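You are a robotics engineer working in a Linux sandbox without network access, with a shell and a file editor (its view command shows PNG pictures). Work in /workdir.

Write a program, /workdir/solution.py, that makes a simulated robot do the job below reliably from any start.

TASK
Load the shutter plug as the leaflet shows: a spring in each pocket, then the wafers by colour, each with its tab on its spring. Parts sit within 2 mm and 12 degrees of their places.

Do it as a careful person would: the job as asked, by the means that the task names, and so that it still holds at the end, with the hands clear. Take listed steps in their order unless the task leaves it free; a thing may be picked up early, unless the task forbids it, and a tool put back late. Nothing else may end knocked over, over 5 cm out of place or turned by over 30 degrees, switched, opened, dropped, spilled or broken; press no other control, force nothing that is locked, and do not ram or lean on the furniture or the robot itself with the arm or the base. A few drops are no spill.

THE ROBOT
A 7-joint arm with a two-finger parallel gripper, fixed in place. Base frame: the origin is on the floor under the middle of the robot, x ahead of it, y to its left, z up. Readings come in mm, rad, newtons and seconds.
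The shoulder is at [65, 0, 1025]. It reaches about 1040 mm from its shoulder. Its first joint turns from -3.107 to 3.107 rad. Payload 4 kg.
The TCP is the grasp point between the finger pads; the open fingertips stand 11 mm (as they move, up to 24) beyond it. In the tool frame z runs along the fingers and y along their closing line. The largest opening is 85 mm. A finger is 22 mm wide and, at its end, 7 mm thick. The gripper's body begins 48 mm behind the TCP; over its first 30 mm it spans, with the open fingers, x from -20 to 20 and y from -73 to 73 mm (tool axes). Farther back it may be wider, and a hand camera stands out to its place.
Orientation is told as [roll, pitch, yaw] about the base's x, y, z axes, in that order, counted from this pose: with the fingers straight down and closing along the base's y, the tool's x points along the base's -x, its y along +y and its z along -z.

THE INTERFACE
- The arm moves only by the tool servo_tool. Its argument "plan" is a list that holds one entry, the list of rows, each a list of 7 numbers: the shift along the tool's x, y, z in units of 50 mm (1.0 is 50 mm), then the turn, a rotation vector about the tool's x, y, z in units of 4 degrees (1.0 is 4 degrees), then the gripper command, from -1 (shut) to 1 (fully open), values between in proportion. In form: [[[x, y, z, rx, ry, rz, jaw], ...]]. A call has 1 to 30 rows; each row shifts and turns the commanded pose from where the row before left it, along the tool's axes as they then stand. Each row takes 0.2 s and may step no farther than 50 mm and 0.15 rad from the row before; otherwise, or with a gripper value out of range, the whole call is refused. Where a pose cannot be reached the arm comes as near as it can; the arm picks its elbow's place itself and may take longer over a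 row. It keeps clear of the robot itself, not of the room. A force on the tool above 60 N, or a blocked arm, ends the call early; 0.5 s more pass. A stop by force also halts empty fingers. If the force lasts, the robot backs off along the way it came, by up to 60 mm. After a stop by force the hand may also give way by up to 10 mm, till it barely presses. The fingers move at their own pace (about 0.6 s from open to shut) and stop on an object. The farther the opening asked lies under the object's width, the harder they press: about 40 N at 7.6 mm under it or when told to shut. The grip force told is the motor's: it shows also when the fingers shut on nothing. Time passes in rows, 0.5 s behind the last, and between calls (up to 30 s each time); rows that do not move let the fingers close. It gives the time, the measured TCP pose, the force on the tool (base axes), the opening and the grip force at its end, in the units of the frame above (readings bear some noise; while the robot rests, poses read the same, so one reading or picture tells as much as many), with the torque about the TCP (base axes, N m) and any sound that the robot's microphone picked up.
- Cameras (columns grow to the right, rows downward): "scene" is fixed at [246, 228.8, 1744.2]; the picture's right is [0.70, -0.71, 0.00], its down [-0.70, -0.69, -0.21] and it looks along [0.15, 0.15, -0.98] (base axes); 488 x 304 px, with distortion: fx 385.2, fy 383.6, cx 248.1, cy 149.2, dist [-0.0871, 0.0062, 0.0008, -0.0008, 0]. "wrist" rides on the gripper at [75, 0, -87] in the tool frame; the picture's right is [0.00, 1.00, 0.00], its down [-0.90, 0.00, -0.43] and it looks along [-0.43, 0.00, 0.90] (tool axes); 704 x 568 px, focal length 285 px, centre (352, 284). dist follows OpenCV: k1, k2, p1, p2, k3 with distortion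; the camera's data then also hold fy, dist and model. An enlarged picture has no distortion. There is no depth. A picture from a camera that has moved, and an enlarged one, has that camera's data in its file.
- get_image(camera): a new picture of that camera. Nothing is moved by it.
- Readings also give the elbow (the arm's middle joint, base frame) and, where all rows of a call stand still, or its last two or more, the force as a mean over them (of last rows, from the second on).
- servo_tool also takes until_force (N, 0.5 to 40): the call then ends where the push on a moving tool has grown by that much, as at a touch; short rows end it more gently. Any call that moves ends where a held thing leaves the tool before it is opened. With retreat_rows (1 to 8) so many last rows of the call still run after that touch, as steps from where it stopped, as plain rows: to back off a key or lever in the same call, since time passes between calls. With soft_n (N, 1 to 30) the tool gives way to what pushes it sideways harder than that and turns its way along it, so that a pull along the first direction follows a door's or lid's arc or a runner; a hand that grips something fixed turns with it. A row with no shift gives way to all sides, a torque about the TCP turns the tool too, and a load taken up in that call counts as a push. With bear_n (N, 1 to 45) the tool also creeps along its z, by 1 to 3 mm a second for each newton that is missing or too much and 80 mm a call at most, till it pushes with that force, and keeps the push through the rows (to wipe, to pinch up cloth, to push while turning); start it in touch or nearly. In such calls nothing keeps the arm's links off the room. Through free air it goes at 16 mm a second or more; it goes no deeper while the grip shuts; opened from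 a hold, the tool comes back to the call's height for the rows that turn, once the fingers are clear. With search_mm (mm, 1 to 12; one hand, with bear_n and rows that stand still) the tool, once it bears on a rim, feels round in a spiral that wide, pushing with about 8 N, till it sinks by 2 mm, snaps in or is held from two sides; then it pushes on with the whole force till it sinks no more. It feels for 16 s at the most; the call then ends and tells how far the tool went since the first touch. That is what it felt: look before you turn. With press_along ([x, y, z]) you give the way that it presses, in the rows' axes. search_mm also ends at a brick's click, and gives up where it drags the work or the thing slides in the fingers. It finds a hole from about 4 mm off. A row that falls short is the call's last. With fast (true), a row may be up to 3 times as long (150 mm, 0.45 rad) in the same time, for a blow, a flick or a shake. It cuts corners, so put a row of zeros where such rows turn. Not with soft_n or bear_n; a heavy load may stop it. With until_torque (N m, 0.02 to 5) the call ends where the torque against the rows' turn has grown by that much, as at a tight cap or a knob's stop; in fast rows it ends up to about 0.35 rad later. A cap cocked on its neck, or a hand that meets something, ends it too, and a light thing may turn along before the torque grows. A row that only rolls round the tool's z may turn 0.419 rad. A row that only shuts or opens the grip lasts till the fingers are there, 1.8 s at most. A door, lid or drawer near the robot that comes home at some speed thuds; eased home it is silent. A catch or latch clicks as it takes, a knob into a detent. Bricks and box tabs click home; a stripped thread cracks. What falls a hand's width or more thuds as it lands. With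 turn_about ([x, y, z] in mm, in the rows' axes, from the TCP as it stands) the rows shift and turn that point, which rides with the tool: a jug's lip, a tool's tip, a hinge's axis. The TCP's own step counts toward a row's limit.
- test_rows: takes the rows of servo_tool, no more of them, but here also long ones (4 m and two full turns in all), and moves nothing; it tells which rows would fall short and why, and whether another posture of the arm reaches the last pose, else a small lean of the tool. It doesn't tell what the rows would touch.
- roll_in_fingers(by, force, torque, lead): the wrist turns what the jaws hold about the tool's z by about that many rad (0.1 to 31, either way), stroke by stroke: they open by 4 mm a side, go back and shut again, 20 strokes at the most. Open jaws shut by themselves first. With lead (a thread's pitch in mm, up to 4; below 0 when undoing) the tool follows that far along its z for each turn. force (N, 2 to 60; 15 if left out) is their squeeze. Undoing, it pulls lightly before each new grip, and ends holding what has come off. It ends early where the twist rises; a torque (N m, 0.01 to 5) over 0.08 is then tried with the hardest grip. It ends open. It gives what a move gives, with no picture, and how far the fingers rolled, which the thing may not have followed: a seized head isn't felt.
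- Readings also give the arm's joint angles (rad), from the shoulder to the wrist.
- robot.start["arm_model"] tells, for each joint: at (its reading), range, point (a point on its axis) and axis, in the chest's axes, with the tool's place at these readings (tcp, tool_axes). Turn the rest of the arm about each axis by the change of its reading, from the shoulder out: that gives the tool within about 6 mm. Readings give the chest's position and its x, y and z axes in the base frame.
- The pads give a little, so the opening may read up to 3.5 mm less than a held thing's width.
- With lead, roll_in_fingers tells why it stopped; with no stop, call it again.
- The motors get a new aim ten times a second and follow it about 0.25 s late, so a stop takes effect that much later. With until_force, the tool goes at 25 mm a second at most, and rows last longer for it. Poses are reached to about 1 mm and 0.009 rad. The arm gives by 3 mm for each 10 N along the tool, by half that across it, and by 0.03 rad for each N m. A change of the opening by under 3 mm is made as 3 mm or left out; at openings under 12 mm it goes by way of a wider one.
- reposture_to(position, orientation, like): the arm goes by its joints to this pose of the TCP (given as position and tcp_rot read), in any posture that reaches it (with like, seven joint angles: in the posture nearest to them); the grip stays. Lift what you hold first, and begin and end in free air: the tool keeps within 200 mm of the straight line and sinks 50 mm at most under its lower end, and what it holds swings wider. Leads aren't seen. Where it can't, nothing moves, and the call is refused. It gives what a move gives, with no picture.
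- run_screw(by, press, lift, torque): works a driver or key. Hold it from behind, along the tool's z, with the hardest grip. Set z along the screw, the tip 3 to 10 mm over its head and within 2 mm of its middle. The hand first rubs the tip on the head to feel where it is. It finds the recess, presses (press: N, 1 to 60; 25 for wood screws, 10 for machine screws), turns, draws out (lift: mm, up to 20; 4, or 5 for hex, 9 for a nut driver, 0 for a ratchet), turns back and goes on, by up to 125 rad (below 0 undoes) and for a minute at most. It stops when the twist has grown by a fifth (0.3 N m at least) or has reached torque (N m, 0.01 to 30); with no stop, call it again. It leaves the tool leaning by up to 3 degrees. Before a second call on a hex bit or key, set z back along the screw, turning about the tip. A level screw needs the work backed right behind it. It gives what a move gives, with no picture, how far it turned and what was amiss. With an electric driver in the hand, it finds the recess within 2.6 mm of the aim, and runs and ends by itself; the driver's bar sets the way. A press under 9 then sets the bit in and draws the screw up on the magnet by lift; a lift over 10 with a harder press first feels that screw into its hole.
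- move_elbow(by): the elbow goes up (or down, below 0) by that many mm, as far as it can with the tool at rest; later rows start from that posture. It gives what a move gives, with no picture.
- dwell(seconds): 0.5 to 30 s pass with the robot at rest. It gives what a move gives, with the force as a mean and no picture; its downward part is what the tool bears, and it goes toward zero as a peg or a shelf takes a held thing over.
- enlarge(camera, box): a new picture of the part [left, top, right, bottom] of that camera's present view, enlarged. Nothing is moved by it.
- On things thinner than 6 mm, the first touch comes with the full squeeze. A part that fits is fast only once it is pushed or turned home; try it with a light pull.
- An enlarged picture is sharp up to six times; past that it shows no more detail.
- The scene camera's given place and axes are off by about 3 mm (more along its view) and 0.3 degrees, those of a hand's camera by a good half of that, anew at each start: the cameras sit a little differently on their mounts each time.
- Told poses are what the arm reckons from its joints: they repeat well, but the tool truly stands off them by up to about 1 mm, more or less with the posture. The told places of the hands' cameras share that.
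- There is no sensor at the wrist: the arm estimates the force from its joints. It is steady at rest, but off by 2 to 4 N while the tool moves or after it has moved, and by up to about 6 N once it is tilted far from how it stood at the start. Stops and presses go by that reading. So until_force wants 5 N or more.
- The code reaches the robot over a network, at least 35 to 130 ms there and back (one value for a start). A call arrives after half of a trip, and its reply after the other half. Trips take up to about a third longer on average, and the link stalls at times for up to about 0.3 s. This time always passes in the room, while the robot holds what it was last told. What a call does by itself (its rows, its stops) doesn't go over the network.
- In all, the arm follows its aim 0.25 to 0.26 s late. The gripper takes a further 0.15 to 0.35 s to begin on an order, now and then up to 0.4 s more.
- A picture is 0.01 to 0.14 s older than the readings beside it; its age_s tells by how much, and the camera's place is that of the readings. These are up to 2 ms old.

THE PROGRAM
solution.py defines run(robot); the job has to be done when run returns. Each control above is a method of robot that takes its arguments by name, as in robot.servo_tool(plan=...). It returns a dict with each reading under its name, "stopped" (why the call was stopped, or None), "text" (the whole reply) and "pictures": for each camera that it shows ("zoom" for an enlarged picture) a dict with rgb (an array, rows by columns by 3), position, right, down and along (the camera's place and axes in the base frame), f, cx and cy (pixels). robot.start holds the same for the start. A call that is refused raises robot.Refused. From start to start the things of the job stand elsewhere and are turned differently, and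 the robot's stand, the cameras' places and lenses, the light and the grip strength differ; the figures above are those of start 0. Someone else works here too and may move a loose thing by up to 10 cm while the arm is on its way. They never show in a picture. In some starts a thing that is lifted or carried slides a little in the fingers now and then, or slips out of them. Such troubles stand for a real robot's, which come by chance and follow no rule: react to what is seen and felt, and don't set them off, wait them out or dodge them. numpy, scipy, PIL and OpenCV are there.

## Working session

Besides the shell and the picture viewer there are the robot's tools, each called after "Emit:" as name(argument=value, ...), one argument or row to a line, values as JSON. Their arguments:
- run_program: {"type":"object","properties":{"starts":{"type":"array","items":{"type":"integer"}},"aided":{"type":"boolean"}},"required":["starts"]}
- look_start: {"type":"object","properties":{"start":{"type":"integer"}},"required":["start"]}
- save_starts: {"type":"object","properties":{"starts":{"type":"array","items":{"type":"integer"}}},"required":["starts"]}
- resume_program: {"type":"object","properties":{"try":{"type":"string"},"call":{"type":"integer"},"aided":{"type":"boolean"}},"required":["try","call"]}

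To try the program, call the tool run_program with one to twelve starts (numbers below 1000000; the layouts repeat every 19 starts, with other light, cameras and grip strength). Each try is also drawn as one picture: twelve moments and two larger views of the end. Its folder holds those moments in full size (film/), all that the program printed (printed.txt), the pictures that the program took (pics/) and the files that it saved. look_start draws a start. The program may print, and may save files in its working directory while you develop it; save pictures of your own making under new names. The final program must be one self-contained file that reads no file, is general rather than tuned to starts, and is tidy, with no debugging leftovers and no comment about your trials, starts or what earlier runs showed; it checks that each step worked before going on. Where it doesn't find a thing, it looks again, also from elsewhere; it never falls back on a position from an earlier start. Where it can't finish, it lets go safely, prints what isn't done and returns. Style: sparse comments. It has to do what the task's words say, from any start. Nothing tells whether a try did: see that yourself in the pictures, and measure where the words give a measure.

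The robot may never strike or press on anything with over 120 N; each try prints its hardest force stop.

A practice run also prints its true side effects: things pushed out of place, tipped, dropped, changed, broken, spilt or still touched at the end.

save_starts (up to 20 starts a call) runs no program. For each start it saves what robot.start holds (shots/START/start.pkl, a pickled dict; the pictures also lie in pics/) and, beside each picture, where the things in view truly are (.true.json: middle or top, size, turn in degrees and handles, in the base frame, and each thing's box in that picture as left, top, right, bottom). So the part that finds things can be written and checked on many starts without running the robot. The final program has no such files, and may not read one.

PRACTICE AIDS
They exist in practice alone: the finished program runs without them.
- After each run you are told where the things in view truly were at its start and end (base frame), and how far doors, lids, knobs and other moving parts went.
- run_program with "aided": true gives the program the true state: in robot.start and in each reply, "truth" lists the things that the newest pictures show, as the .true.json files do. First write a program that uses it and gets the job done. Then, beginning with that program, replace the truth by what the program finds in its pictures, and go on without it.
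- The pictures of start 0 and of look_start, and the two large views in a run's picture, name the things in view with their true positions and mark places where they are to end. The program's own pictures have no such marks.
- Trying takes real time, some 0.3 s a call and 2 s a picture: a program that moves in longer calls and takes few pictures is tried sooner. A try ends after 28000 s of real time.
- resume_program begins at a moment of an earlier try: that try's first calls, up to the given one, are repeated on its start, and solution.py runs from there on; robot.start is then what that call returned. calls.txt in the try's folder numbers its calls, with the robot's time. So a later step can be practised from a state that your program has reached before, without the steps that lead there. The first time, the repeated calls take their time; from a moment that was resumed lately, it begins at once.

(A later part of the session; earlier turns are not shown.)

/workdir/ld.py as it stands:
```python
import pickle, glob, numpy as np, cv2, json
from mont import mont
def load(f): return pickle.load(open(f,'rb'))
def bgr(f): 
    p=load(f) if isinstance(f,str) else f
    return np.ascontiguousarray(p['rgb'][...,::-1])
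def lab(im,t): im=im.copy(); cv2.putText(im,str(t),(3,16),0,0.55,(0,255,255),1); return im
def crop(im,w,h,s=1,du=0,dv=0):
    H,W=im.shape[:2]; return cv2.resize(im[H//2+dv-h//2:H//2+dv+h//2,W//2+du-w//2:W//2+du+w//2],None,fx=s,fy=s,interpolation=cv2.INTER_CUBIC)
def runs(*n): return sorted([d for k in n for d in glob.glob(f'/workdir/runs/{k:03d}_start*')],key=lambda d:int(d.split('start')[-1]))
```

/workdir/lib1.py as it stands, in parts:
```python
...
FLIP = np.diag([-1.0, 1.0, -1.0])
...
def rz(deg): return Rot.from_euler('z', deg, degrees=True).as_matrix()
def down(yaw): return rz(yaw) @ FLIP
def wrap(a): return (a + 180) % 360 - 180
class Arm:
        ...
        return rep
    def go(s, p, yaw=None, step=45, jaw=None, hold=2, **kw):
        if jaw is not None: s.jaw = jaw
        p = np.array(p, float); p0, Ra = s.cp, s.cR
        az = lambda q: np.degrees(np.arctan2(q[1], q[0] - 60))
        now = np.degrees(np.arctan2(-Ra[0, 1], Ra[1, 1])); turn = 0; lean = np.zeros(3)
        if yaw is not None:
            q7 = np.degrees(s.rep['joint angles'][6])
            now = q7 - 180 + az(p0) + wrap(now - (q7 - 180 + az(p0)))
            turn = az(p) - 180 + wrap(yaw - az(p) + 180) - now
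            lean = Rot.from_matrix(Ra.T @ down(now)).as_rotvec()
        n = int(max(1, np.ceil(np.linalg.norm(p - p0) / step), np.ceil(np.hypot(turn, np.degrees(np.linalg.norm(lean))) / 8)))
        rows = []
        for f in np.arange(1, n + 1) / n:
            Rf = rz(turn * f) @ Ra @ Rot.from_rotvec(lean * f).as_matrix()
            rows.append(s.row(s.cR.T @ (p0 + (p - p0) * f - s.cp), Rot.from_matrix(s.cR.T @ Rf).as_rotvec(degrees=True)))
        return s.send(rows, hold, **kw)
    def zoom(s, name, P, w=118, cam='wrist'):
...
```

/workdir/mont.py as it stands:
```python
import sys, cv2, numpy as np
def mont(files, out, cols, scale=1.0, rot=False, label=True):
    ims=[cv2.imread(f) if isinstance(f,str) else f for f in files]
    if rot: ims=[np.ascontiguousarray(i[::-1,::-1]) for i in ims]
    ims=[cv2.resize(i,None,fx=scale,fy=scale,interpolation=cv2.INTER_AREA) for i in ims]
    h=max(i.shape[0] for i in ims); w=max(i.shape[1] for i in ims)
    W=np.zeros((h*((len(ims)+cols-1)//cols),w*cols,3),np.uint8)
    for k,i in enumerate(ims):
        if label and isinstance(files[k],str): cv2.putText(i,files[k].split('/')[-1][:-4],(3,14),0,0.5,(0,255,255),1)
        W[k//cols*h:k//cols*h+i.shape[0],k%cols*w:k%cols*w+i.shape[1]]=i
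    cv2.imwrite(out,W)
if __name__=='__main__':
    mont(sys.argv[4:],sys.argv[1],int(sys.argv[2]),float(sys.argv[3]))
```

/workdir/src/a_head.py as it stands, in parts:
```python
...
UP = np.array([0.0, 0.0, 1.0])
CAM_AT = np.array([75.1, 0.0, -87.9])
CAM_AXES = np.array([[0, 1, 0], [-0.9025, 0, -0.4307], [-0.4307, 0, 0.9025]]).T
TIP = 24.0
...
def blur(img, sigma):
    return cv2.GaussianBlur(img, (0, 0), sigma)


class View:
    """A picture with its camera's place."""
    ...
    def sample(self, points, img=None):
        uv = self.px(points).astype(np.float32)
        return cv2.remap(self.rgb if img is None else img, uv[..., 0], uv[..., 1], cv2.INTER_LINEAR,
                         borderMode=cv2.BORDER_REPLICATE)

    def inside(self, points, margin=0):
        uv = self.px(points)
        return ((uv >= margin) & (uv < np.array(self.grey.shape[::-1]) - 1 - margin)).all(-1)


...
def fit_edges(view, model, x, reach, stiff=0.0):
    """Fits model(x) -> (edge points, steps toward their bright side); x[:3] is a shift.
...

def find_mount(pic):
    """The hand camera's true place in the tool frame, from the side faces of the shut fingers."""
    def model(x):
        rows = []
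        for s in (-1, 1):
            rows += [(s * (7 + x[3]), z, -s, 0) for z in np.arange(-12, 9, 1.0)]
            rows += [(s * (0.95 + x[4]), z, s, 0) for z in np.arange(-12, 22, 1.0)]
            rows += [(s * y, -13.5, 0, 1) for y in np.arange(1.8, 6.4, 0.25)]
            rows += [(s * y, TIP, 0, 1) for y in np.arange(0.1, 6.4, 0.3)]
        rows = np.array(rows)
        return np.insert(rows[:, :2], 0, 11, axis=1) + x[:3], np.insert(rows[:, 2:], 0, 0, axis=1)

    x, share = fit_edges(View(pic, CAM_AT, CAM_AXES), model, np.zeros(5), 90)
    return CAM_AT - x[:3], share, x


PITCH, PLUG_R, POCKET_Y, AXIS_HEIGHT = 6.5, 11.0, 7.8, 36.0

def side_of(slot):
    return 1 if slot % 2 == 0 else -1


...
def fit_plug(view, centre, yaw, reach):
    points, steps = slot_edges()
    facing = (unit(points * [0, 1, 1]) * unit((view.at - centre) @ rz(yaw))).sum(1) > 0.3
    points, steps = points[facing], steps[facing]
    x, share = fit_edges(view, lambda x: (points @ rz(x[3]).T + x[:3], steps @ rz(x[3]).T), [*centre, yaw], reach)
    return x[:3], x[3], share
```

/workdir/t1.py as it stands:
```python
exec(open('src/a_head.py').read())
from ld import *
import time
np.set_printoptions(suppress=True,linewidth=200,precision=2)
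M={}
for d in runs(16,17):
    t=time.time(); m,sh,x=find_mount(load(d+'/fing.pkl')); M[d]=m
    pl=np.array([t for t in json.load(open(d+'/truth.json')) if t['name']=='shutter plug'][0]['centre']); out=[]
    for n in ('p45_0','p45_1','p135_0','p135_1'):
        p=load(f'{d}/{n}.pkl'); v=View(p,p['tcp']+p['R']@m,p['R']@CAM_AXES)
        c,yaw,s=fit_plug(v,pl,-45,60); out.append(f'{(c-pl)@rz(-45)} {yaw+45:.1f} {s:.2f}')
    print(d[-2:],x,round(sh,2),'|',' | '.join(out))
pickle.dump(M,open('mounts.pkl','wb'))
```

View /tmp/a.png

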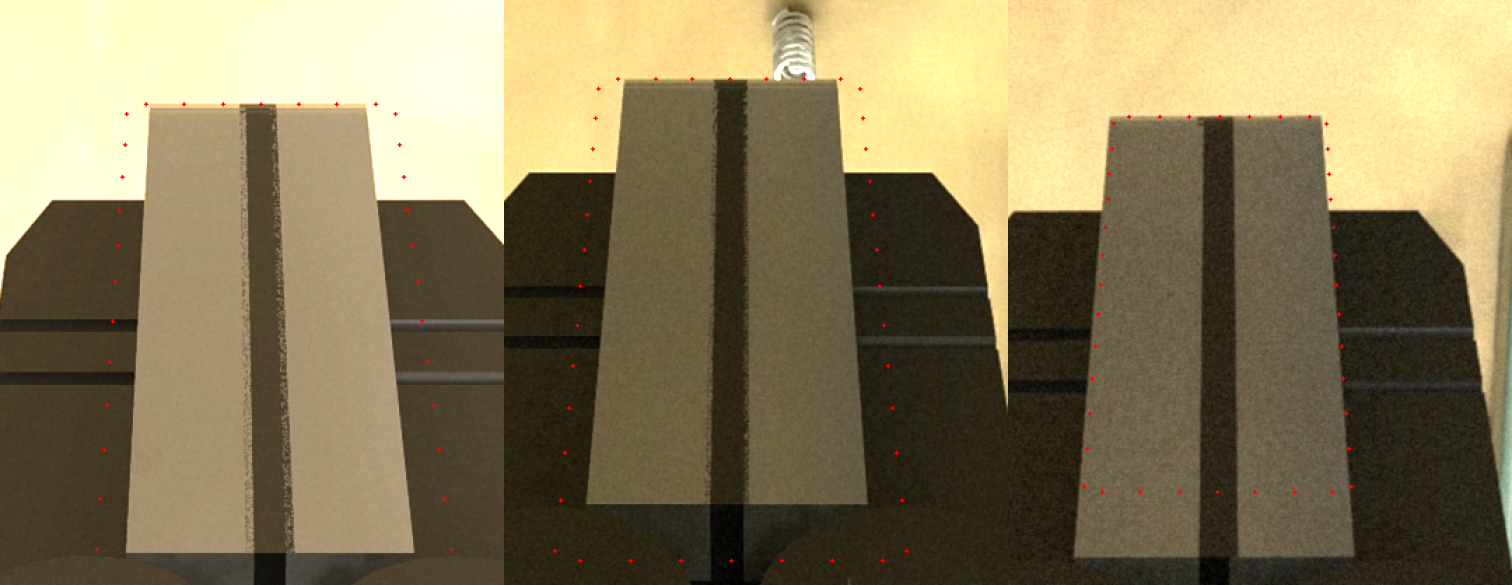

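```bash
cd /workdir; python3 - <<'EOF'
s=open('src/a_head.py').read()
a=s.index('def find_mount'); b=s.index('PITCH, PLUG_R')
s=s[:a]+'''def find_mount(pic, base=-10.0):
    """The hand camera's true place in the tool frame, from the side faces of the shut fingers."""
    def model(x):
        rows = []
        for s in (-1, 1):
            rows += [(s * (5.85 + x[3] + x[4] * z / 20), z, -s, 0) for z in np.arange(-8, 9, 0.5)]
            rows += [(s * (5.85 + x[3] + x[4] * z / 20), z, s, 0) for z in np.arange(17, 23, 0.5)]
            rows += [(s * y, base, 0, 1) for y in np.arange(1.6, 5.3, 0.2)]
            rows += [(s * y, TIP, 0, 1) for y in np.arange(0.1, 5.3, 0.3)]
        rows = np.array(rows)
        return np.insert(rows[:, :2], 0, 11, axis=1) + x[:3], np.insert(rows[:, 2:], 0, 0, axis=1)

    x, share = fit_edges(View(pic, CAM_AT, CAM_AXES), model, np.zeros(5), 90)
    return CAM_AT - x[:3], share, x


'''+s[b:]
open('src/a_head.py','w').write(s)
EOF
python3 t1.py
```

```text
t2 [ 2.1  -0.46 -3.56 -0.19 -0.  ] 1.0 | [-0.26  0.31 -2.77] 0.0 0.99 | [-0.32  0.29 -2.88] -0.0 0.96 | [-0.18  0.67 -2.65] -0.0 0.98 | [-0.18  0.58 -2.77] 0.1 0.96
t8 [-2.65  2.   -0.91  0.05 -0.02] 0.77 | [-2.46  0.15  1.  ] -0.0 0.96 | [-2.37  0.06  0.93] -0.0 0.95 | [-0.09  2.84  0.87] 0.0 0.97 | [-0.15  2.76  1.12] 0.0 0.96
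10 [-0.75  0.15 -1.59 -0.11  0.06] 0.89 | [ 0.06 -0.15 -2.44] 0.2 0.93 | [-0.04 -0.05 -2.32] 0.3 0.90 | [ 0.34 -0.64 -2.52] 0.1 0.96 | [ 0.38 -0.46 -2.31] 0.1 0.92
11 [-1.52  1.79 -2.23 -0.15 -0.03] 1.0 | [-0.27  0.6  -3.21] -0.0 0.94 | [-0.16  0.61 -2.95] -0.0 0.93 | [-0.6   0.58 -3.1 ] -0.0 0.94 | [-0.52  0.44 -3.19] -0.0 0.91
12 [-3.03 -0.91  1.19  0.17 -0.02] 0.7 | [-3.45  0.28  2.3 ] -0.1 0.82 | [-3.43  0.24  2.69] -0.1 0.84 | [0.2  3.57 2.82] -0.2 0.88 | [0.19 3.64 2.76] -0.3 0.84
13 [ 0.34 -0.65 -3.07 -0.19 -0.01] 1.0 | [ 0.08 -0.18 -3.84] -0.2 0.97 | [-0.15 -0.14 -3.85] -0.2 0.97 | [-0.16 -0.38 -3.73] -0.1 0.98 | [-0.56 -0.48 -3.71] -0.1 0.93
14 [-1.92 -0.3  -2.12 -0.03 -0.01] 0.77 | [-1.77 -0.54 -2.12] 0.2 0.98 | [-1.62 -0.79 -2.  ] 0.2 0.96 | [-0.81  0.32 -2.  ] 0.2 0.93 | [-0.71  0.36 -1.76] 0.1 0.93
15 [ 0.14  0.41 -1.55 -0.14 -0.04] 1.0 | [ 0.05 -0.54 -3.95] 0.0 0.93 | [ 0.16 -0.63 -4.01] 0.0 0.91 | [-0.45 -0.61 -3.46] 0.0 0.91 | [-0.33 -0.93 -3.68] 0.0 0.87
16 [-3.57 -0.23  2.47  0.21  0.  ] 0.78 | [-5.62 -0.26  4.56] 0.0 0.98 | [-5.53  0.12  4.63] 0.0 0.95 | [-1.2   4.6   4.52] 0.1 0.98 | [-1.01  4.7   4.61] 0.1 0.95
17 [-4.13 -0.67  0.18  0.01 -0.02] 0.74 | [-2.12  0.52 -0.29] 0.1 0.87 | [-2.42  0.37  0.04] 0.0 0.88 | [-0.7   2.46  0.19] 0.2 0.88 | [-0.45  2.45  0.03] 0.1 0.87
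18 [-0.17 -0.31 -3.28 -0.17 -0.02] 1.0 | [-0.6  -0.17 -3.31] -0.1 0.96 | [-0.71 -0.26 -3.14] -0.1 0.96 | [-0.73 -0.2  -3.04] -0.0 0.95 | [-0.76 -0.14 -3.18] -0.0 0.96
```

```bash
cd /workdir; python3 - <<'EOF'
s=open('lib1.py').read()
s=s.replace("def down(yaw): return rz(yaw) @ FLIP","def down(yaw, lean=0): return rz(yaw) @ FLIP @ Rot.from_euler('y', lean, degrees=True).as_matrix()")
s=s.replace("jaw=None, hold=2, **kw):\n        if jaw","jaw=None, hold=2, tilt=0, **kw):\n        if jaw").replace("Ra.T @ down(now))","Ra.T @ down(now, tilt))")
open('lib1.py','w').write(s)
EOF
cat lib1.py > solution.py; cat >> solution.py <<'EOF'
def run(robot):
    sys.stdout = open('log.txt', 'w', buffering=1); t0 = time.time()
    a = Arm(robot)
    def show(tag):
        r = a.rep; print(tag, r['t'], r['position'], r['tcp_rot'], (a.cp - a.p).round(1), r['contact_force'], np.degrees(r['joint angles']).round(), r['finger_gap'], r['stopped'])
    plug = np.array([459.6, 424.3, 776]); B = rz(-45)
    at = lambda x, y, z: plug + B @ [x, y, z - 36]
    a.go(at(0, -90, 200), -135)
    a.zoom('fl', a.p + a.R @ [0, -42, 8], 118); a.zoom('fr', a.p + a.R @ [0, 42, 8], 118)
    a.go(a.cp, jaw=-0.85, hold=6); a.zoom('f6', a.p + a.R @ [11, 0, 10]); show('f6')
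    for tilt in (0, 20, 45, 55, 60, -20, -30):
        yaw = -135
        R = down(yaw, tilt)
        cx = -11 if tilt > 0 else 11 if tilt < 0 else 0
        c = R @ [cx, 0, 24]
        a.go(at(0, -100, 60) - c, yaw, tilt=tilt); a.go(at(0, -100, 5) - c, hold=3); show(f'tilt {tilt} pre')
        if tilt == 55: a.zoom('t55', None); a.zoom('t55s', None, cam='scene')
        zs = []
        for k in range(12):
            a.go(a.cp - [0, 0, 1], hold=1); zs.append(((a.p + a.R @ [cx, 0, 24])[2] - 740).round(1))
            if len(zs) > 3 and zs[-3] - zs[-1] < 0.7: break
        print('  corner heights', zs); show('  touch')
        a.go(a.cp + [0, 0, 60])
    a.go(at(0, -100, 160), -135)
EOF
```

```text
(no output)
```

Emit:
run_program(
  starts=[1],
)

```text
start 1: the program ran to its end; ended at 83 s after 70 calls; force stops 0; side effects: none; picture: runs/018_start1/film.png
truly, at the start (base frame, mm): brass wafer middle [490.0, 280.0, 763.0], turned -65.0 degrees; steel wafer middle [514.0, 229.0, 763.0], turned -65.0 degrees; steel wafer middle [502.0, 254.0, 763.0], turned -65.0 degrees; brass wafer middle [478.0, 305.0, 763.0], turned -65.0 degrees; spring holder middle [318.0, 523.0, 750.0], turned -45.0 degrees; shutter plug middle [460.0, 424.0, 776.0], turned -45.0 degrees; wafer holder middle [507.0, 241.0, 749.0], turned -65.0 degrees
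truly, at the end (base frame, mm): wafer spring middle [228.0, 544.0, 746.0], turned -117.0 degrees; copper wafer middle [538.0, 178.0, 763.0], turned -65.0 degrees; wafer spring middle [227.0, 479.0, 746.0], turned 126.0 degrees; brass wafer middle [490.0, 280.0, 763.0], turned -65.0 degrees; wafer spring middle [279.0, 439.0, 746.0], turned -84.0 degrees; steel wafer middle [514.0, 229.0, 763.0], turned -65.0 degrees; wafer spring middle [337.0, 544.0, 746.0], turned -86.0 degrees; steel wafer middle [502.0, 254.0, 763.0], turned -65.0 degrees; wafer spring middle [336.0, 443.0, 746.0], turned 169.0 degrees; copper wafer middle [526.0, 204.0, 763.0], turned -65.0 degrees; wafer spring middle [379.0, 397.0, 746.0], turned -85.0 degrees; brass wafer middle [478.0, 305.0, 763.0], turned -65.0 degrees; shutter plug middle [460.0, 424.0, 776.0], turned -45.0 degrees; wafer holder middle [507.0, 241.0, 749.0], turned -65.0 degrees; spring holder middle [318.0, 523.0, 750.0], turned -45.0 degrees; leaflet middle [656.0, 551.0, 873.0], turned -28.0 degrees
```

```bash
cd /workdir; cat runs/018_start1/log.txt | sed 's/np.float64//g'; cat > t2.py <<'EOF'
exec(open('src/a_head.py').read())
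from ld import *
ims=[]
for n,y in(('fl',-41.8),('fr',41.8)):
    p=load(f'runs/018_start1/{n}.pkl'); v=View(p,CAM_AT,CAM_AXES)
    X,Z=np.meshgrid(np.arange(-25,25,0.1),np.arange(-20,32,0.1))
    im=v.sample(np.stack([X,np.full_like(X,y),Z],-1)); im=np.clip(im[...,::-1]*2,0,255).astype(np.uint8)
    for z in(0,24): cv2.line(im,(0,200+z*10),(500,200+z*10),(0,0,255),1)
    for x in(-11,11): cv2.line(im,(250+x*10,0),(250+x*10,520),(0,0,255),1)
    ims.append(im)
ims.append(cv2.resize(np.clip(bgr('runs/018_start1/fr.pkl')*2.,0,255).astype(np.uint8),None,fx=.85,fy=.85))
ims.append(cv2.resize(bgr('runs/018_start1/t55.pkl'),None,fx=.7,fy=.7))
mont(ims,'/tmp/a.png',4,0.75)
EOF
python3 t2.py
```

```text
f6 7.3 [395.9, 360.9, 939.8] [0.002, 0.002, -2.356] [ 0.  -0.2  0.2] [-0.1, -1.3, 1.8] [ 65.  32.  30.  87. -17.  65.  12.] 5.5 None
tilt 0 pre 10.6 [389.0, 353.3, 769.4] [0.002, 0.0, -2.356] [-0.1  0.3 -0.4] [-0.7, -1.5, -1.2] [ 61.  45.  23.  99. -25.  40.  19.] 5.5 None
  corner heights [(4.3), (3.4), (2.1), (1.2), (0.2), (0.1), (0.1)]
  touch 17.3 [389.0, 353.5, 764.1] [0.0, 0.0, -2.356] [-0.1  0.1 -0.5] [-0.6, -1.1, 4.1] [ 61.  46.  22.  99. -25.  40.  20.] 5.5 None
tilt 20 pre 21.9 [390.0, 354.6, 770.9] [-0.002, 0.349, -2.356] [0.2 0.4 0.3] [0.6, -0.4, 0.9] [ 50.  39.   3. 120. -40.   2.  37.] 5.5 None
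  corner heights [(3.6), (2.5), (1.5), (0.5), (0.2), (0.2)]
  touch 27.7 [390.1, 355.0, 766.5] [-0.002, 0.351, -2.355] [ 0.1 -0.1 -0.5] [0.3, -0.4, 3.9] [ 49.  39.   2. 120. -40.   1.  37.] 5.5 None
tilt 45 pre 32.8 [382.1, 346.9, 769.1] [0.003, 0.786, -2.356] [0.2 0.1 0.5] [0.2, -0.3, 0.9] [ 34.  53. -19. 142. -14. -60.  17.] 5.5 None
  corner heights [(3.9), (2.5), (1.5), (0.3), (0.2), (0.2)]
  touch 38.6 [382.3, 347.3, 764.9] [0.003, 0.787, -2.357] [ 0.1 -0.1 -0.7] [-0.2, -1.4, 3.9] [ 34.  54. -19. 142. -14. -61.  17.] 5.5 None
tilt 55 pre 42.8 [379.6, 344.2, 768.2] [-0.002, 0.859, -2.358] [-0.2 -0.1 -0.4] [0.8, -1.3, 1.5] [ 21.  65. -38. 144. -18. -77.  34.] 5.5 None
  corner heights [(3.3), (2.3), (1.4), (0.3), (0.1), (0.1)]
  touch 48.7 [379.5, 344.4, 764.1] [-0.002, 0.862, -2.358] [ 0.1 -0.1 -0.7] [0.9, -1.9, 7.1] [ 21.  66. -37. 144. -17. -78.  34.] 5.5 None
tilt 60 pre 52.7 [379.0, 343.2, 766.8] [-0.002, 0.859, -2.358] [-0.8 -0.2 -0.1] [0.6, -0.6, 1.9] [ 10.  78. -56. 144. -23. -85.  55.] 5.5 None
  corner heights [(1.8), (0.5), (0.0), (0.0)]
  touch 56.6 [379.0, 343.1, 764.0] [-0.002, 0.86, -2.358] [-0.3  0.3 -0.6] [1.1, -0.5, 4.9] [ 10.  79. -56. 144. -23. -86.  55.] 5.5 None
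tilt -20 pre 63.5 [387.1, 351.2, 770.7] [0.0, -0.346, -2.356] [0.1 0.8 0.3] [-0.5, -0.6, -0.9] [  17.   82.  -82.   74. -114.  -98.  135.] 5.5 None
  corner heights [(3.5), (2.6), (1.4), (0.4), (0.4), (0.1)]
  touch 69.3 [386.8, 351.2, 766.4] [0.0, -0.347, -2.354] [ 0.1  0.2 -0.6] [-2.0, -1.4, 0.8] [  17.   83.  -82.   74. -113.  -98.  135.] 5.5 None
tilt -30 pre 73.6 [390.5, 355.3, 770.7] [-0.002, -0.52, -2.355] [ 0.1 -0.   0.5] [0.5, -1.1, -0.5] [  24.   82.  -72.   58. -123. -104.  145.] 5.5 None
  corner heights [(3.4), (2.0), (1.0), (0.2), (0.2), (0.1)]
  touch 79.4 [390.7, 355.4, 766.4] [-0.002, -0.52, -2.355] [ 0.2  0.1 -0.7] [-1.2, -1.8, 4.6] [  24.   82.  -72.   58. -123. -104.  145.] 5.5 None
```

View /tmp/a.png

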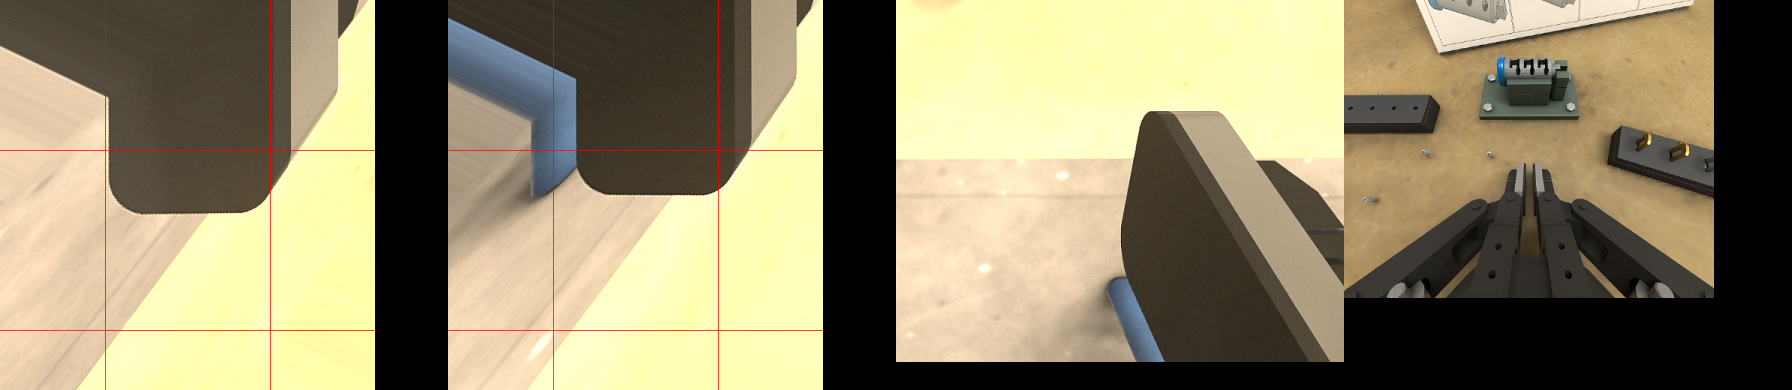

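```bash
cd /workdir; python3 - <<'EOF'
s=open('src/a_head.py').read()
a=s.index('def find_mount'); b=s.index('PITCH, PLUG_R')
s=s[:a]+'''def find_mount(pic):
    """The hand camera's true place in the tool frame, from the side faces of the shut fingers."""
    rows = []
    for s in (-1, 1):
        rows += [(s * 5.7, z, -s, 0) for z in np.arange(-11, 6, 0.5)]
        rows += [(s * 5.7, z, s, 0) for z in np.arange(14, 20, 0.5)]
        rows += [(s * y, -13.35, 0, 1) for y in np.arange(1.6, 5.3, 0.2)]
        rows += [(s * y, 20.7, 0, 1) for y in np.arange(0.1, 5.3, 0.3)]
    rows = np.array(rows)
    points, steps = np.insert(rows[:, :2], 0, 11, axis=1), np.insert(rows[:, 2:], 0, 0, axis=1)
    model = lambda x: (points * [1, 1 + x[3] / 5.7, 1] + x[:3], steps)
    view = View(pic, CAM_AT, CAM_AXES)
    x, share = max((fit_edges(view, model, [-d / 2, 0, d, 0], 90) for d in (0, -3, 3)), key=lambda fit: fit[1])
    return CAM_AT - x[:3], share, x


'''+s[b:]
open('src/a_head.py','w').write(s)
EOF
python3 t1.py
```

```text
t2 [ 2.01 -0.46 -0.1  -0.03] 1.0 | [-0.36  0.32  0.69] 0.0 0.99 | [-0.41  0.31  0.58] -0.0 0.97 | [-0.18  0.76  0.81] -0.0 0.98 | [-0.19  0.68  0.69] 0.1 0.96
t8 [-0.09  1.92 -1.86 -0.03] 1.0 | [0.09 0.24 0.06] -0.0 0.96 | [ 0.18  0.14 -0.01] -0.0 0.96 | [-0.01  0.29 -0.09] 0.0 0.97 | [-0.07  0.21  0.17] 0.0 0.96
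10 [-0.84  0.15  1.88  0.06] 0.9 | [-0.06 -0.16  1.02] 0.2 0.94 | [-0.15 -0.05  1.14] 0.3 0.90 | [ 0.34 -0.55  0.95] 0.1 0.97 | [ 0.38 -0.37  1.15] 0.1 0.92
11 [-1.62  1.79  1.23  0.  ] 1.0 | [-0.37  0.6   0.25] -0.0 0.94 | [-0.26  0.61  0.5 ] -0.0 0.93 | [-0.6   0.66  0.35] -0.0 0.95 | [-0.53  0.52  0.27] -0.0 0.91
12 [ 0.53 -0.87 -1.52 -0.  ] 0.93 | [ 0.12  0.24 -0.41] -0.1 0.81 | [ 0.14  0.2  -0.  ] -0.1 0.84 | [0.15 0.01 0.1 ] -0.2 0.88 | [0.15 0.08 0.04] -0.3 0.84
13 [ 0.25 -0.65  0.39 -0.03] 1.0 | [-0.   -0.18 -0.38] -0.2 0.97 | [-0.23 -0.15 -0.39] -0.2 0.97 | [-0.14 -0.3  -0.27] -0.1 0.98 | [-0.54 -0.39 -0.25] -0.1 0.93
14 [-0.83 -0.29 -0.63  0.02] 0.96 | [-0.68 -0.55 -0.63] 0.2 0.98 | [-0.54 -0.8  -0.51] 0.2 0.96 | [-0.81 -0.76 -0.51] 0.2 0.93 | [-0.71 -0.73 -0.27] 0.1 0.93
15 [0.05 0.41 1.91 0.01] 1.0 | [-0.03 -0.56 -0.49] 0.0 0.93 | [ 0.08 -0.65 -0.56] -0.0 0.93 | [-0.44 -0.54  0.  ] 0.0 0.91 | [-0.32 -0.86 -0.22] 0.0 0.87
16 [ 1.02 -0.22 -1.99 -0.05] 1.0 | [-1.02 -0.26  0.11] 0.1 0.98 | [-0.93  0.12  0.18] 0.0 0.95 | [-1.21  0.02  0.05] 0.1 0.98 | [-1.06  0.11  0.15] 0.0 0.95
17 [-2.11 -0.65  0.17 -0.01] 0.93 | [-0.11  0.49 -0.3 ] 0.1 0.87 | [-0.4   0.34  0.03] 0.0 0.88 | [-0.72  0.45  0.18] 0.2 0.88 | [-0.47  0.43  0.02] 0.1 0.87
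18 [-0.27 -0.31  0.18 -0.01] 1.0 | [-0.7  -0.17  0.14] -0.0 0.96 | [-0.81 -0.26  0.32] -0.1 0.96 | [-0.74 -0.11  0.42] -0.0 0.95 | [-0.76 -0.05  0.28] -0.0 0.96
```

```bash
cd /workdir; python3 -c "
from ld import *
ims=[lab(bgr(f'runs/{r}/{t}.pkl'),r[4:]+t) for r,t in (('016_start8','t10'),('016_start8','t20'),('016_start8','t30'),('017_start13','t00'),('017_start14','t00'),('017_start12','t10'),('017_start15','t20'),('017_start15','t21'))]
mont(ims,'/tmp/a.png',4,0.65)
ims=[lab(bgr(f'runs/{r}/over.pkl'),r[4:]) for r in ('016_start8','017_start15')]
mont(ims,'/tmp/b.png',2,1)
"
```

```text
(no output)
```

View /tmp/a.png

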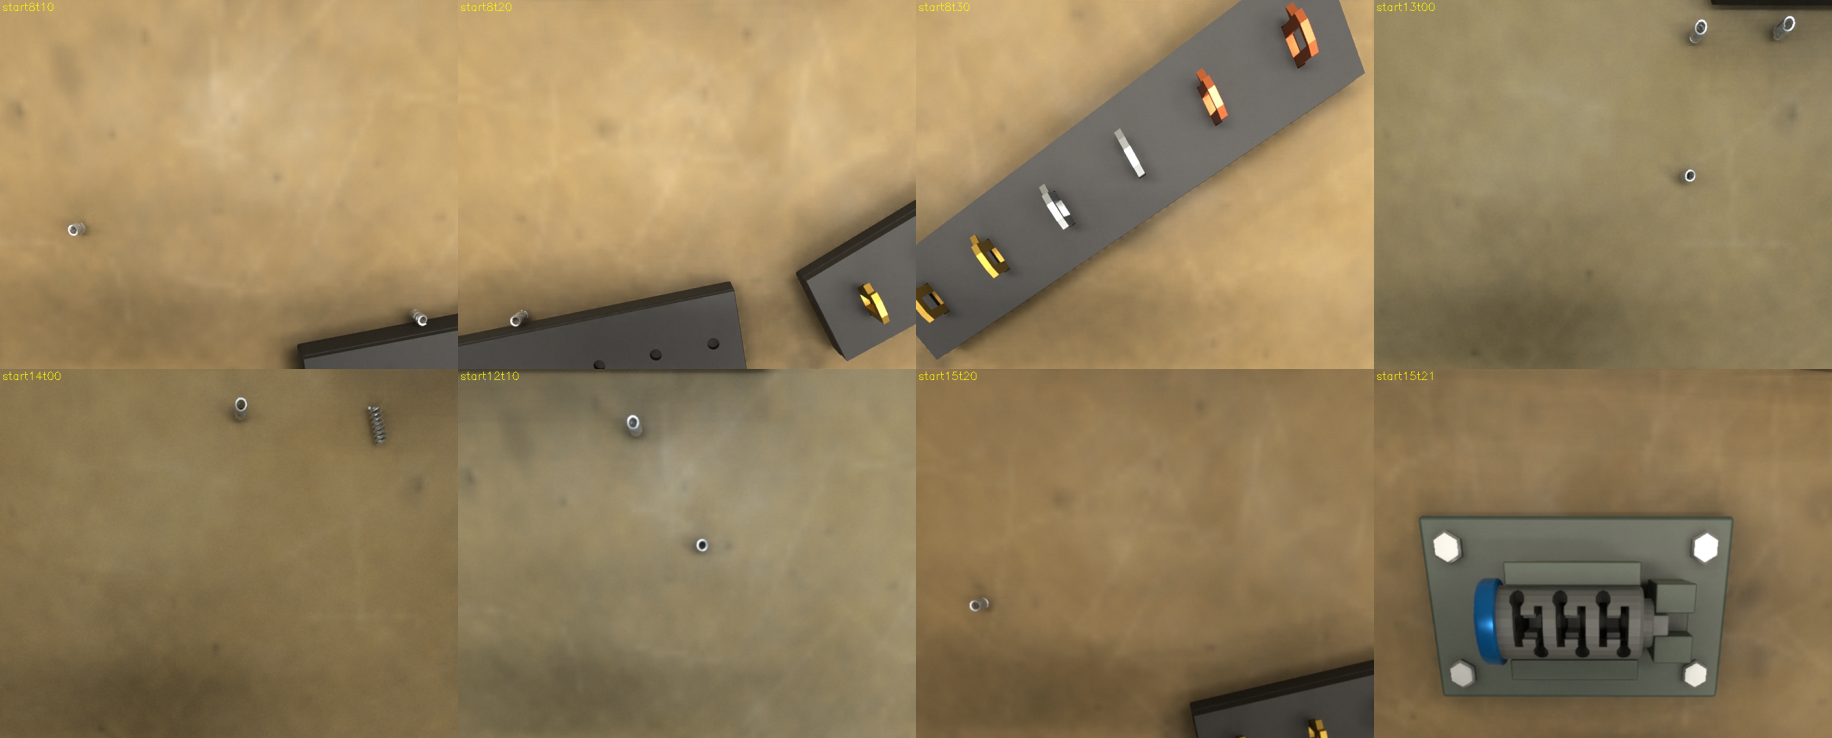

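View /tmp/b.png

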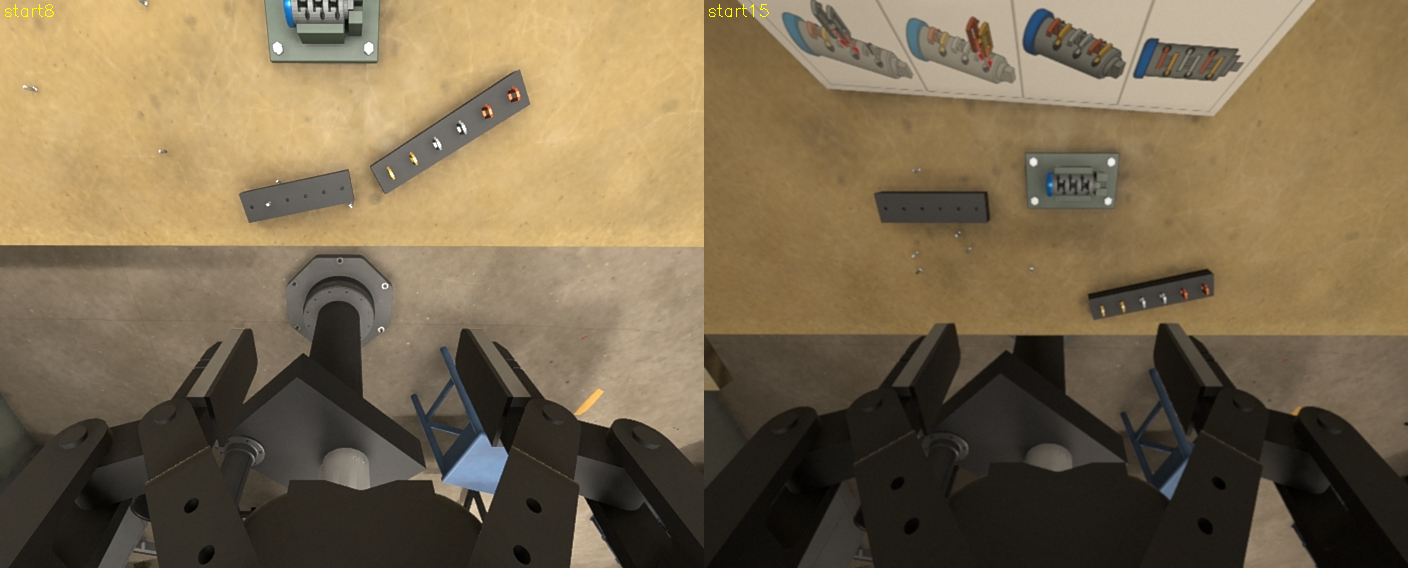

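```bash
cd /workdir; cat > src/b_see.py <<'EOF'


class Map:
    """A picture laid flat on the level plane through centre; its axes are turned by yaw."""

    def __init__(self, view, centre, yaw, half, res):
        self.centre, self.axes, self.res = np.array(centre, float), rz(yaw)[:, :2], res
        self.mid = np.round(np.broadcast_to(half, 2) / res)
        cols, rows = np.meshgrid(np.arange(2 * self.mid[0] + 1), np.arange(2 * self.mid[1] + 1))
        self.points = self.place(np.stack([cols, rows], -1))
        shrink = res * view.f[0] / np.linalg.norm(self.centre - view.at)
        self.rgb = view.sample(self.points, blur(view.rgb, 0.4 * shrink) if shrink > 1.3 else None)
        self.grey = self.rgb.mean(2)
        self.seen = view.inside(self.points)

    def place(self, cell):
        return self.centre + (np.asarray(cell) - self.mid) * self.res @ self.axes.T

    def away(self, point):
        return np.linalg.norm((self.points - point)[..., :2], axis=-1)

    def disc(self, width):
        return cv2.getStructuringElement(cv2.MORPH_ELLIPSE, (int(width / self.res) | 1,) * 2)


def warmth(rgb):
    return np.log((rgb[..., 0] + 4) / (rgb[..., 2] + 4))


def peaks(score, least, apart, most=40):
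    """Local maxima as (score, [column, row]), the best first."""
    score, found = score.copy(), []
    while len(found) < most:
        _, top, _, cell = cv2.minMaxLoc(score)
        if top < least:
            break
        found.append((top, np.array(cell, float)))
        cv2.circle(score, cell, int(apart), -1e9, -1)
    return found


def turned(shape, deg, half, res):
    """A square template of shape(x, y), turned by deg."""
    t = np.arange(-round(half / res), round(half / res) + 1) * res
    x, y = np.meshgrid(t, t)
    c, s = np.cos(np.radians(deg)), np.sin(np.radians(deg))
    return shape(c * x + s * y, c * y - s * x).astype(np.float32)


def best_turn(img, shape, angles, half, res, allowed=None):
    """(score, cell, angle) where the turned template answers most strongly."""
    best = (-np.inf, None, None)
    for deg in angles:
        score = cv2.filter2D(img, -1, turned(shape, deg, half, res), borderType=cv2.BORDER_REPLICATE)
        _, top, _, cell = cv2.minMaxLoc(score, None if allowed is None else allowed.astype(np.uint8))
        if top > best[0]:
            best = (top, np.array(cell, float), deg)
    return best


def contrast(inner, outer):
    """A template that gives the mean over inner less the mean over the rest of outer."""
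    rest = outer & ~inner
    return inner / inner.sum() - rest / rest.sum()


def blue_spots(view, bench):
    """Places that may be the plug's blue end, the likeliest first."""
    under = np.append(view.at[:2], bench + 45)
    flat = Map(view, under, 0, 450, 1.5)
    warm = warmth(flat.rgb)
    blue = ((warm < -0.55) & (flat.rgb[..., 2] > 45) & flat.seen).astype(np.uint8)
    count, _, stats, cells = cv2.connectedComponentsWithStats(blue)
    spots = []
    for k in range(1, count):
        if 50 < stats[k, cv2.CC_STAT_AREA] * flat.res ** 2 < 600:
            away = flat.away(flat.place(cells[k]))
            around = warm[(away > 30) & (away < 70) & flat.seen]
            spots.append((np.percentile(around, 70), flat.place(cells[k])))
    return [place for _, place in sorted(spots, key=lambda spot: -spot[0])]


def slot_pattern(x, y):
    holes = np.zeros(x.shape, bool)
    for slot in range(6):
        dx = x - (slot - 2.5) * PITCH
        holes |= (abs(dx) < 1.3) & (abs(y) < 6) | (np.hypot(dx, y - side_of(slot) * POCKET_Y) < 2.3)
    return contrast(holes, (abs(x) < 21) & (abs(y) < 10.5))


def rough_plug(view, ring):
    """Centre and yaw of the slot pattern beside the blue end."""
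    flat = Map(view, ring, 0, 60, 0.4)
    _, cell, yaw = best_turn(-np.log(flat.grey + 12), slot_pattern, range(0, 180, 3), 24, flat.res,
                             abs(flat.away(ring) - 26) < 10)
    centre = flat.place(cell)
    if (centre - ring) @ rz(yaw)[:, 0] < 0:
        yaw -= 180
    return centre - 9 * UP, yaw


class Wood:
    """Tells the bench top from the things on it by its colour."""

    def __init__(self, rgb):
        warm = warmth(rgb)
        wood = warm > np.percentile(warm, 70) - 0.2
        self.warm, self.level = np.median(warm[wood]), np.median(rgb.mean(-1)[wood])

    def other(self, flat):
        return (warmth(blur(flat.rgb, 0.8)) < self.warm - 0.36) & flat.seen


def glints(flat, wood):
    """How much fine bright wire there is round each cell."""
    blue = flat.rgb[..., 2]
    wire = cv2.morphologyEx(blur(blue, 0.6), cv2.MORPH_TOPHAT, flat.disc(1.7)) / wood.level
    return blur(wire, 1.3 / flat.res)


def rack_shape(x, y):
    return contrast((abs(x) < 86) & (abs(y) < 18), (abs(x) < 96) & (abs(y) < 28))


def find_rack(view, near, wood):
    """Centre of the top and yaw of the long dark wafer rack, or None."""
    flat = Map(view, near, 0, 330, 2.0)
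    dark = (wood.other(flat) & (flat.grey < 0.85 * wood.level)).astype(np.uint8)
    dark = cv2.morphologyEx(dark, cv2.MORPH_CLOSE, flat.disc(14)).astype(np.float32)
    _, cell, yaw = best_turn(dark, rack_shape, range(0, 180, 5), 101, flat.res)
    score, cell, yaw = best_turn(dark, rack_shape, np.arange(yaw - 4, yaw + 4.1), 101, flat.res,
                                 flat.away(flat.place(cell)) < 15)
    return (flat.place(cell), yaw, score) if score > 0.5 else None
EOF
cat > t3.py <<'EOF'
exec(open('src/a_head.py').read()+open('src/b_see.py').read())
from ld import *
import time
np.set_printoptions(suppress=True,linewidth=200,precision=1)
print([ (s['position']+s['along']*(740-s['position'][2])/s['along'][2])[:2].round().tolist() for s in [load(f'shots/{k}/start.pkl')['pictures']['scene'] for k in range(19)]])
M=load('mounts.pkl'); ims=[]
for d in runs(16,17):
    th=json.load(open(d+'/truth.json')); T=lambda n:[t for t in th if t['name']==n]
    V=lambda n:(lambda p:View(p,p['tcp']+p['R']@M[d],p['R']@CAM_AXES))(load(f'{d}/{n}.pkl'))
    pl=np.array(T('shutter plug')[0]['centre']); v=V('over'); t=time.time()
    sp=blue_spots(v,740); c,yaw=rough_plug(V('t21'),sp[0]); c2,y2,sh=fit_plug(V('t21'),c,yaw,12)
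    f=Map(v,pl-[0,0,36],-45,(200,100),1.5); wood=Wood(f.rgb[f.seen])
    r=find_rack(v,pl-[0,0,17],wood); rt=T('wafer holder')[0]
    print(d[-2:],len(sp),(sp[0]-pl)@rz(-45),c-pl,yaw,c2-pl,round(y2,1),round(sh,2),'wood',round(wood.warm,2),round(wood.level),'rack',r and ((r[0]-rt['centre'])[:2],r[1]-180-rt['yaw'],round(r[2],2)),round(time.time()-t,1))
    f=Map(v,pl-[0,0,36],-45,(350,200),1.6); im=f.rgb[...,::-1].astype(np.uint8).copy(); im[wood.other(f)]//=2; im[wood.other(f),2]=200; ims.append(lab(im[::-1],d[-2:]))
    S=np.array([t['centre'] for t in T('wafer spring')]); good=[];bad=[]
    for n in ('t00','t10','t20','t30','t01','t11','t21','t31'):
        v=V(n); f=Map(v,np.append(v.at[:2],748),-45,(105,85),0.3); g=glints(f,wood)*v.inside(f.points,6)
        for s,cell in peaks(g,0.02,8/f.res):
            P=f.place(cell); q=(P-pl)@rz(-45); w=(P-rt['centre'])@rz(rt['yaw'])
            if (abs(q[0])<54 and abs(q[1])<36) or (abs(w[0])<92 and abs(w[1])<22): continue
            e=np.linalg.norm((S-P)[:,:2],axis=1).min(); (good if e<6 else bad).append((round(s,3),round(e,1)) if e<6 else (round(s,3),n,int(q[0]),int(q[1])))
    print('    good',[(a,float(b)) for a,b in sorted(good)][:8],'bad',sorted(bad)[::-1][:5],len(bad))
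mont(ims,'/tmp/a.png',4)
EOF
python3 t3.py
```

```text
[[399.0, 380.0], [383.0, 303.0], [508.0, 441.0], [479.0, 327.0], [344.0, 347.0], [492.0, 519.0], [510.0, 305.0], [397.0, 361.0], [449.0, 514.0], [427.0, 437.0], [449.0, 381.0], [409.0, 329.0], [419.0, 341.0], [440.0, 375.0], [341.0, 322.0], [352.0, 257.0], [611.0, 438.0], [487.0, 493.0], [473.0, 397.0]]
t2 1 [-26.8  -0.1   9. ] [0.2 0.9 0. ] -45 [0.4 0.8 0.6] -45.0 1.0 wood 0.48 115 rack (array([-1.,  4.]), np.float64(0.0), 0.77) 0.8
    good [(0.208, 2.8), (0.233, 2.5), (0.238, 3.2), (0.247, 1.5), (0.255, 1.9), (0.261, 1.4)] bad [] 0
t8 1 [-25.   -6.6   9. ] [0.5 0.6 0. ] -45 [ 0.3  0.4 -0.3] -44.9 1.0 wood 0.52 172 rack (array([1., 0.]), np.float64(1.0), 0.8) 0.8
    good [(0.022, 5.5), (0.046, 3.9), (0.162, 1.2), (0.165, 0.7), (0.17, 1.3), (0.187, 1.1), (0.21, 2.4)] bad [] 0
10 2 [-24.   -1.3   9. ] [ 0.1 -0.4  0. ] -45 [-0.1 -0.5  0.2] -44.8 0.98 wood 0.54 115 rack (array([ 1., -2.]), np.float64(-1.0), 0.72) 0.7
    good [(0.023, 5.7), (0.061, 4.4), (0.19, 1.3), (0.205, 2.2), (0.209, 1.3), (0.214, 3.4), (0.234, 1.9), (0.245, 0.9)] bad [(0.122, 't21', 76, 71)] 1
11 5 [-26.2   1.5   9. ] [0.1 0.8 0. ] -45 [ 0.1  0.8 -0.1] -45.0 0.99 wood 0.35 122 rack (array([3., 3.]), np.float64(0.0), 0.84) 0.8
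    good [(0.022, 4.5), (0.049, 5.1), (0.089, 5.1), (0.2, 1.0), (0.207, 2.2), (0.211, 2.8), (0.219, 2.8), (0.224, 3.4)] bad [] 0
12 1 [-25.2  -0.5   9. ] [ 0.3 -0.1  0. ] -45 [ 0.3 -0.1 -0.9] -45.1 0.82 wood 0.36 132 rack (array([-1.,  1.]), np.float64(-1.0), 0.76) 0.7
    good [(0.173, 1.7), (0.204, 1.4), (0.248, 1.9), (0.256, 0.1), (0.26, 0.5), (0.263, 0.5)] bad [] 0
13 3 [150.5 146.3   9. ] [204.7 -38.5   0. ] -135 [204.6 -36.4  -0.7] -135.0 0.0 wood 0.4 129 rack (array([-1.,  2.]), np.float64(1.0), 0.75) 0.7
    good [(0.045, 3.2), (0.201, 1.8), (0.242, 1.6), (0.252, 1.0), (0.254, 2.2), (0.258, 0.8), (0.26, 0.7)] bad [] 0
14 1 [-25.9   0.9   9. ] [-0.5  0.1  0. ] -45 [-0.8  0.  -0.9] -44.8 0.99 wood 0.5 140 rack (array([2., 1.]), np.float64(0.0), 0.81) 0.7
    good [(0.048, 5.3), (0.101, 3.4), (0.16, 1.4), (0.187, 1.6), (0.192, 1.7), (0.196, 1.2), (0.23, 1.3)] bad [] 0
15 3 [-25.9   1.1   9. ] [-0.7 -0.1  0. ] -45 [-0.8  0.1 -0.8] -45.0 0.9 wood 0.57 108 rack (array([3., 2.]), np.float64(-1.0), 0.76) 0.6
    good [(0.028, 4.1), (0.128, 0.4), (0.199, 1.6), (0.21, 1.9), (0.213, 1.6), (0.229, 1.9), (0.235, 0.8), (0.243, 1.1)] bad [(0.071, 't10', -204, -117), (0.033, 't20', -47, -116)] 2
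16 1 [-26.7   0.7   9. ] [-0.8  0.6  0. ] -45 [-0.6  0.9  0.1] -44.9 0.99 wood 0.54 125 rack (array([-339.,   -9.]), np.float64(2.0), 0.68) 0.7
    good [(0.058, 5.3), (0.208, 0.8), (0.211, 0.5), (0.235, 1.1), (0.236, 2.7), (0.24, 1.4), (0.242, 0.7), (0.276, 0.9)] bad [(0.081, 't21', -66, 23), (0.045, 't11', -80, 23)] 2
17 1 [-27.4  -0.7   9. ] [-0.3  0.8  0. ] -45 [-0.3  0.9 -0.6] -44.9 0.89 wood 0.48 120 rack (array([-2.,  3.]), np.float64(1.0), 0.69) 0.7
    good [(0.027, 5.0), (0.15, 1.2), (0.175, 2.2), (0.181, 2.7), (0.185, 2.9), (0.217, 1.8), (0.228, 1.0), (0.233, 1.0)] bad [] 0
18 2 [-27.   -0.7   9. ] [-0.4  0.9  0. ] -45 [-0.5  0.8 -0.3] -45.0 1.0 wood 0.39 120 rack (array([2., 1.]), np.float64(-1.0), 0.83) 0.7
    good [(0.237, 0.9), (0.24, 2.1), (0.249, 2.4), (0.252, 2.1), (0.26, 0.9), (0.264, 1.2)] bad [] 0
```

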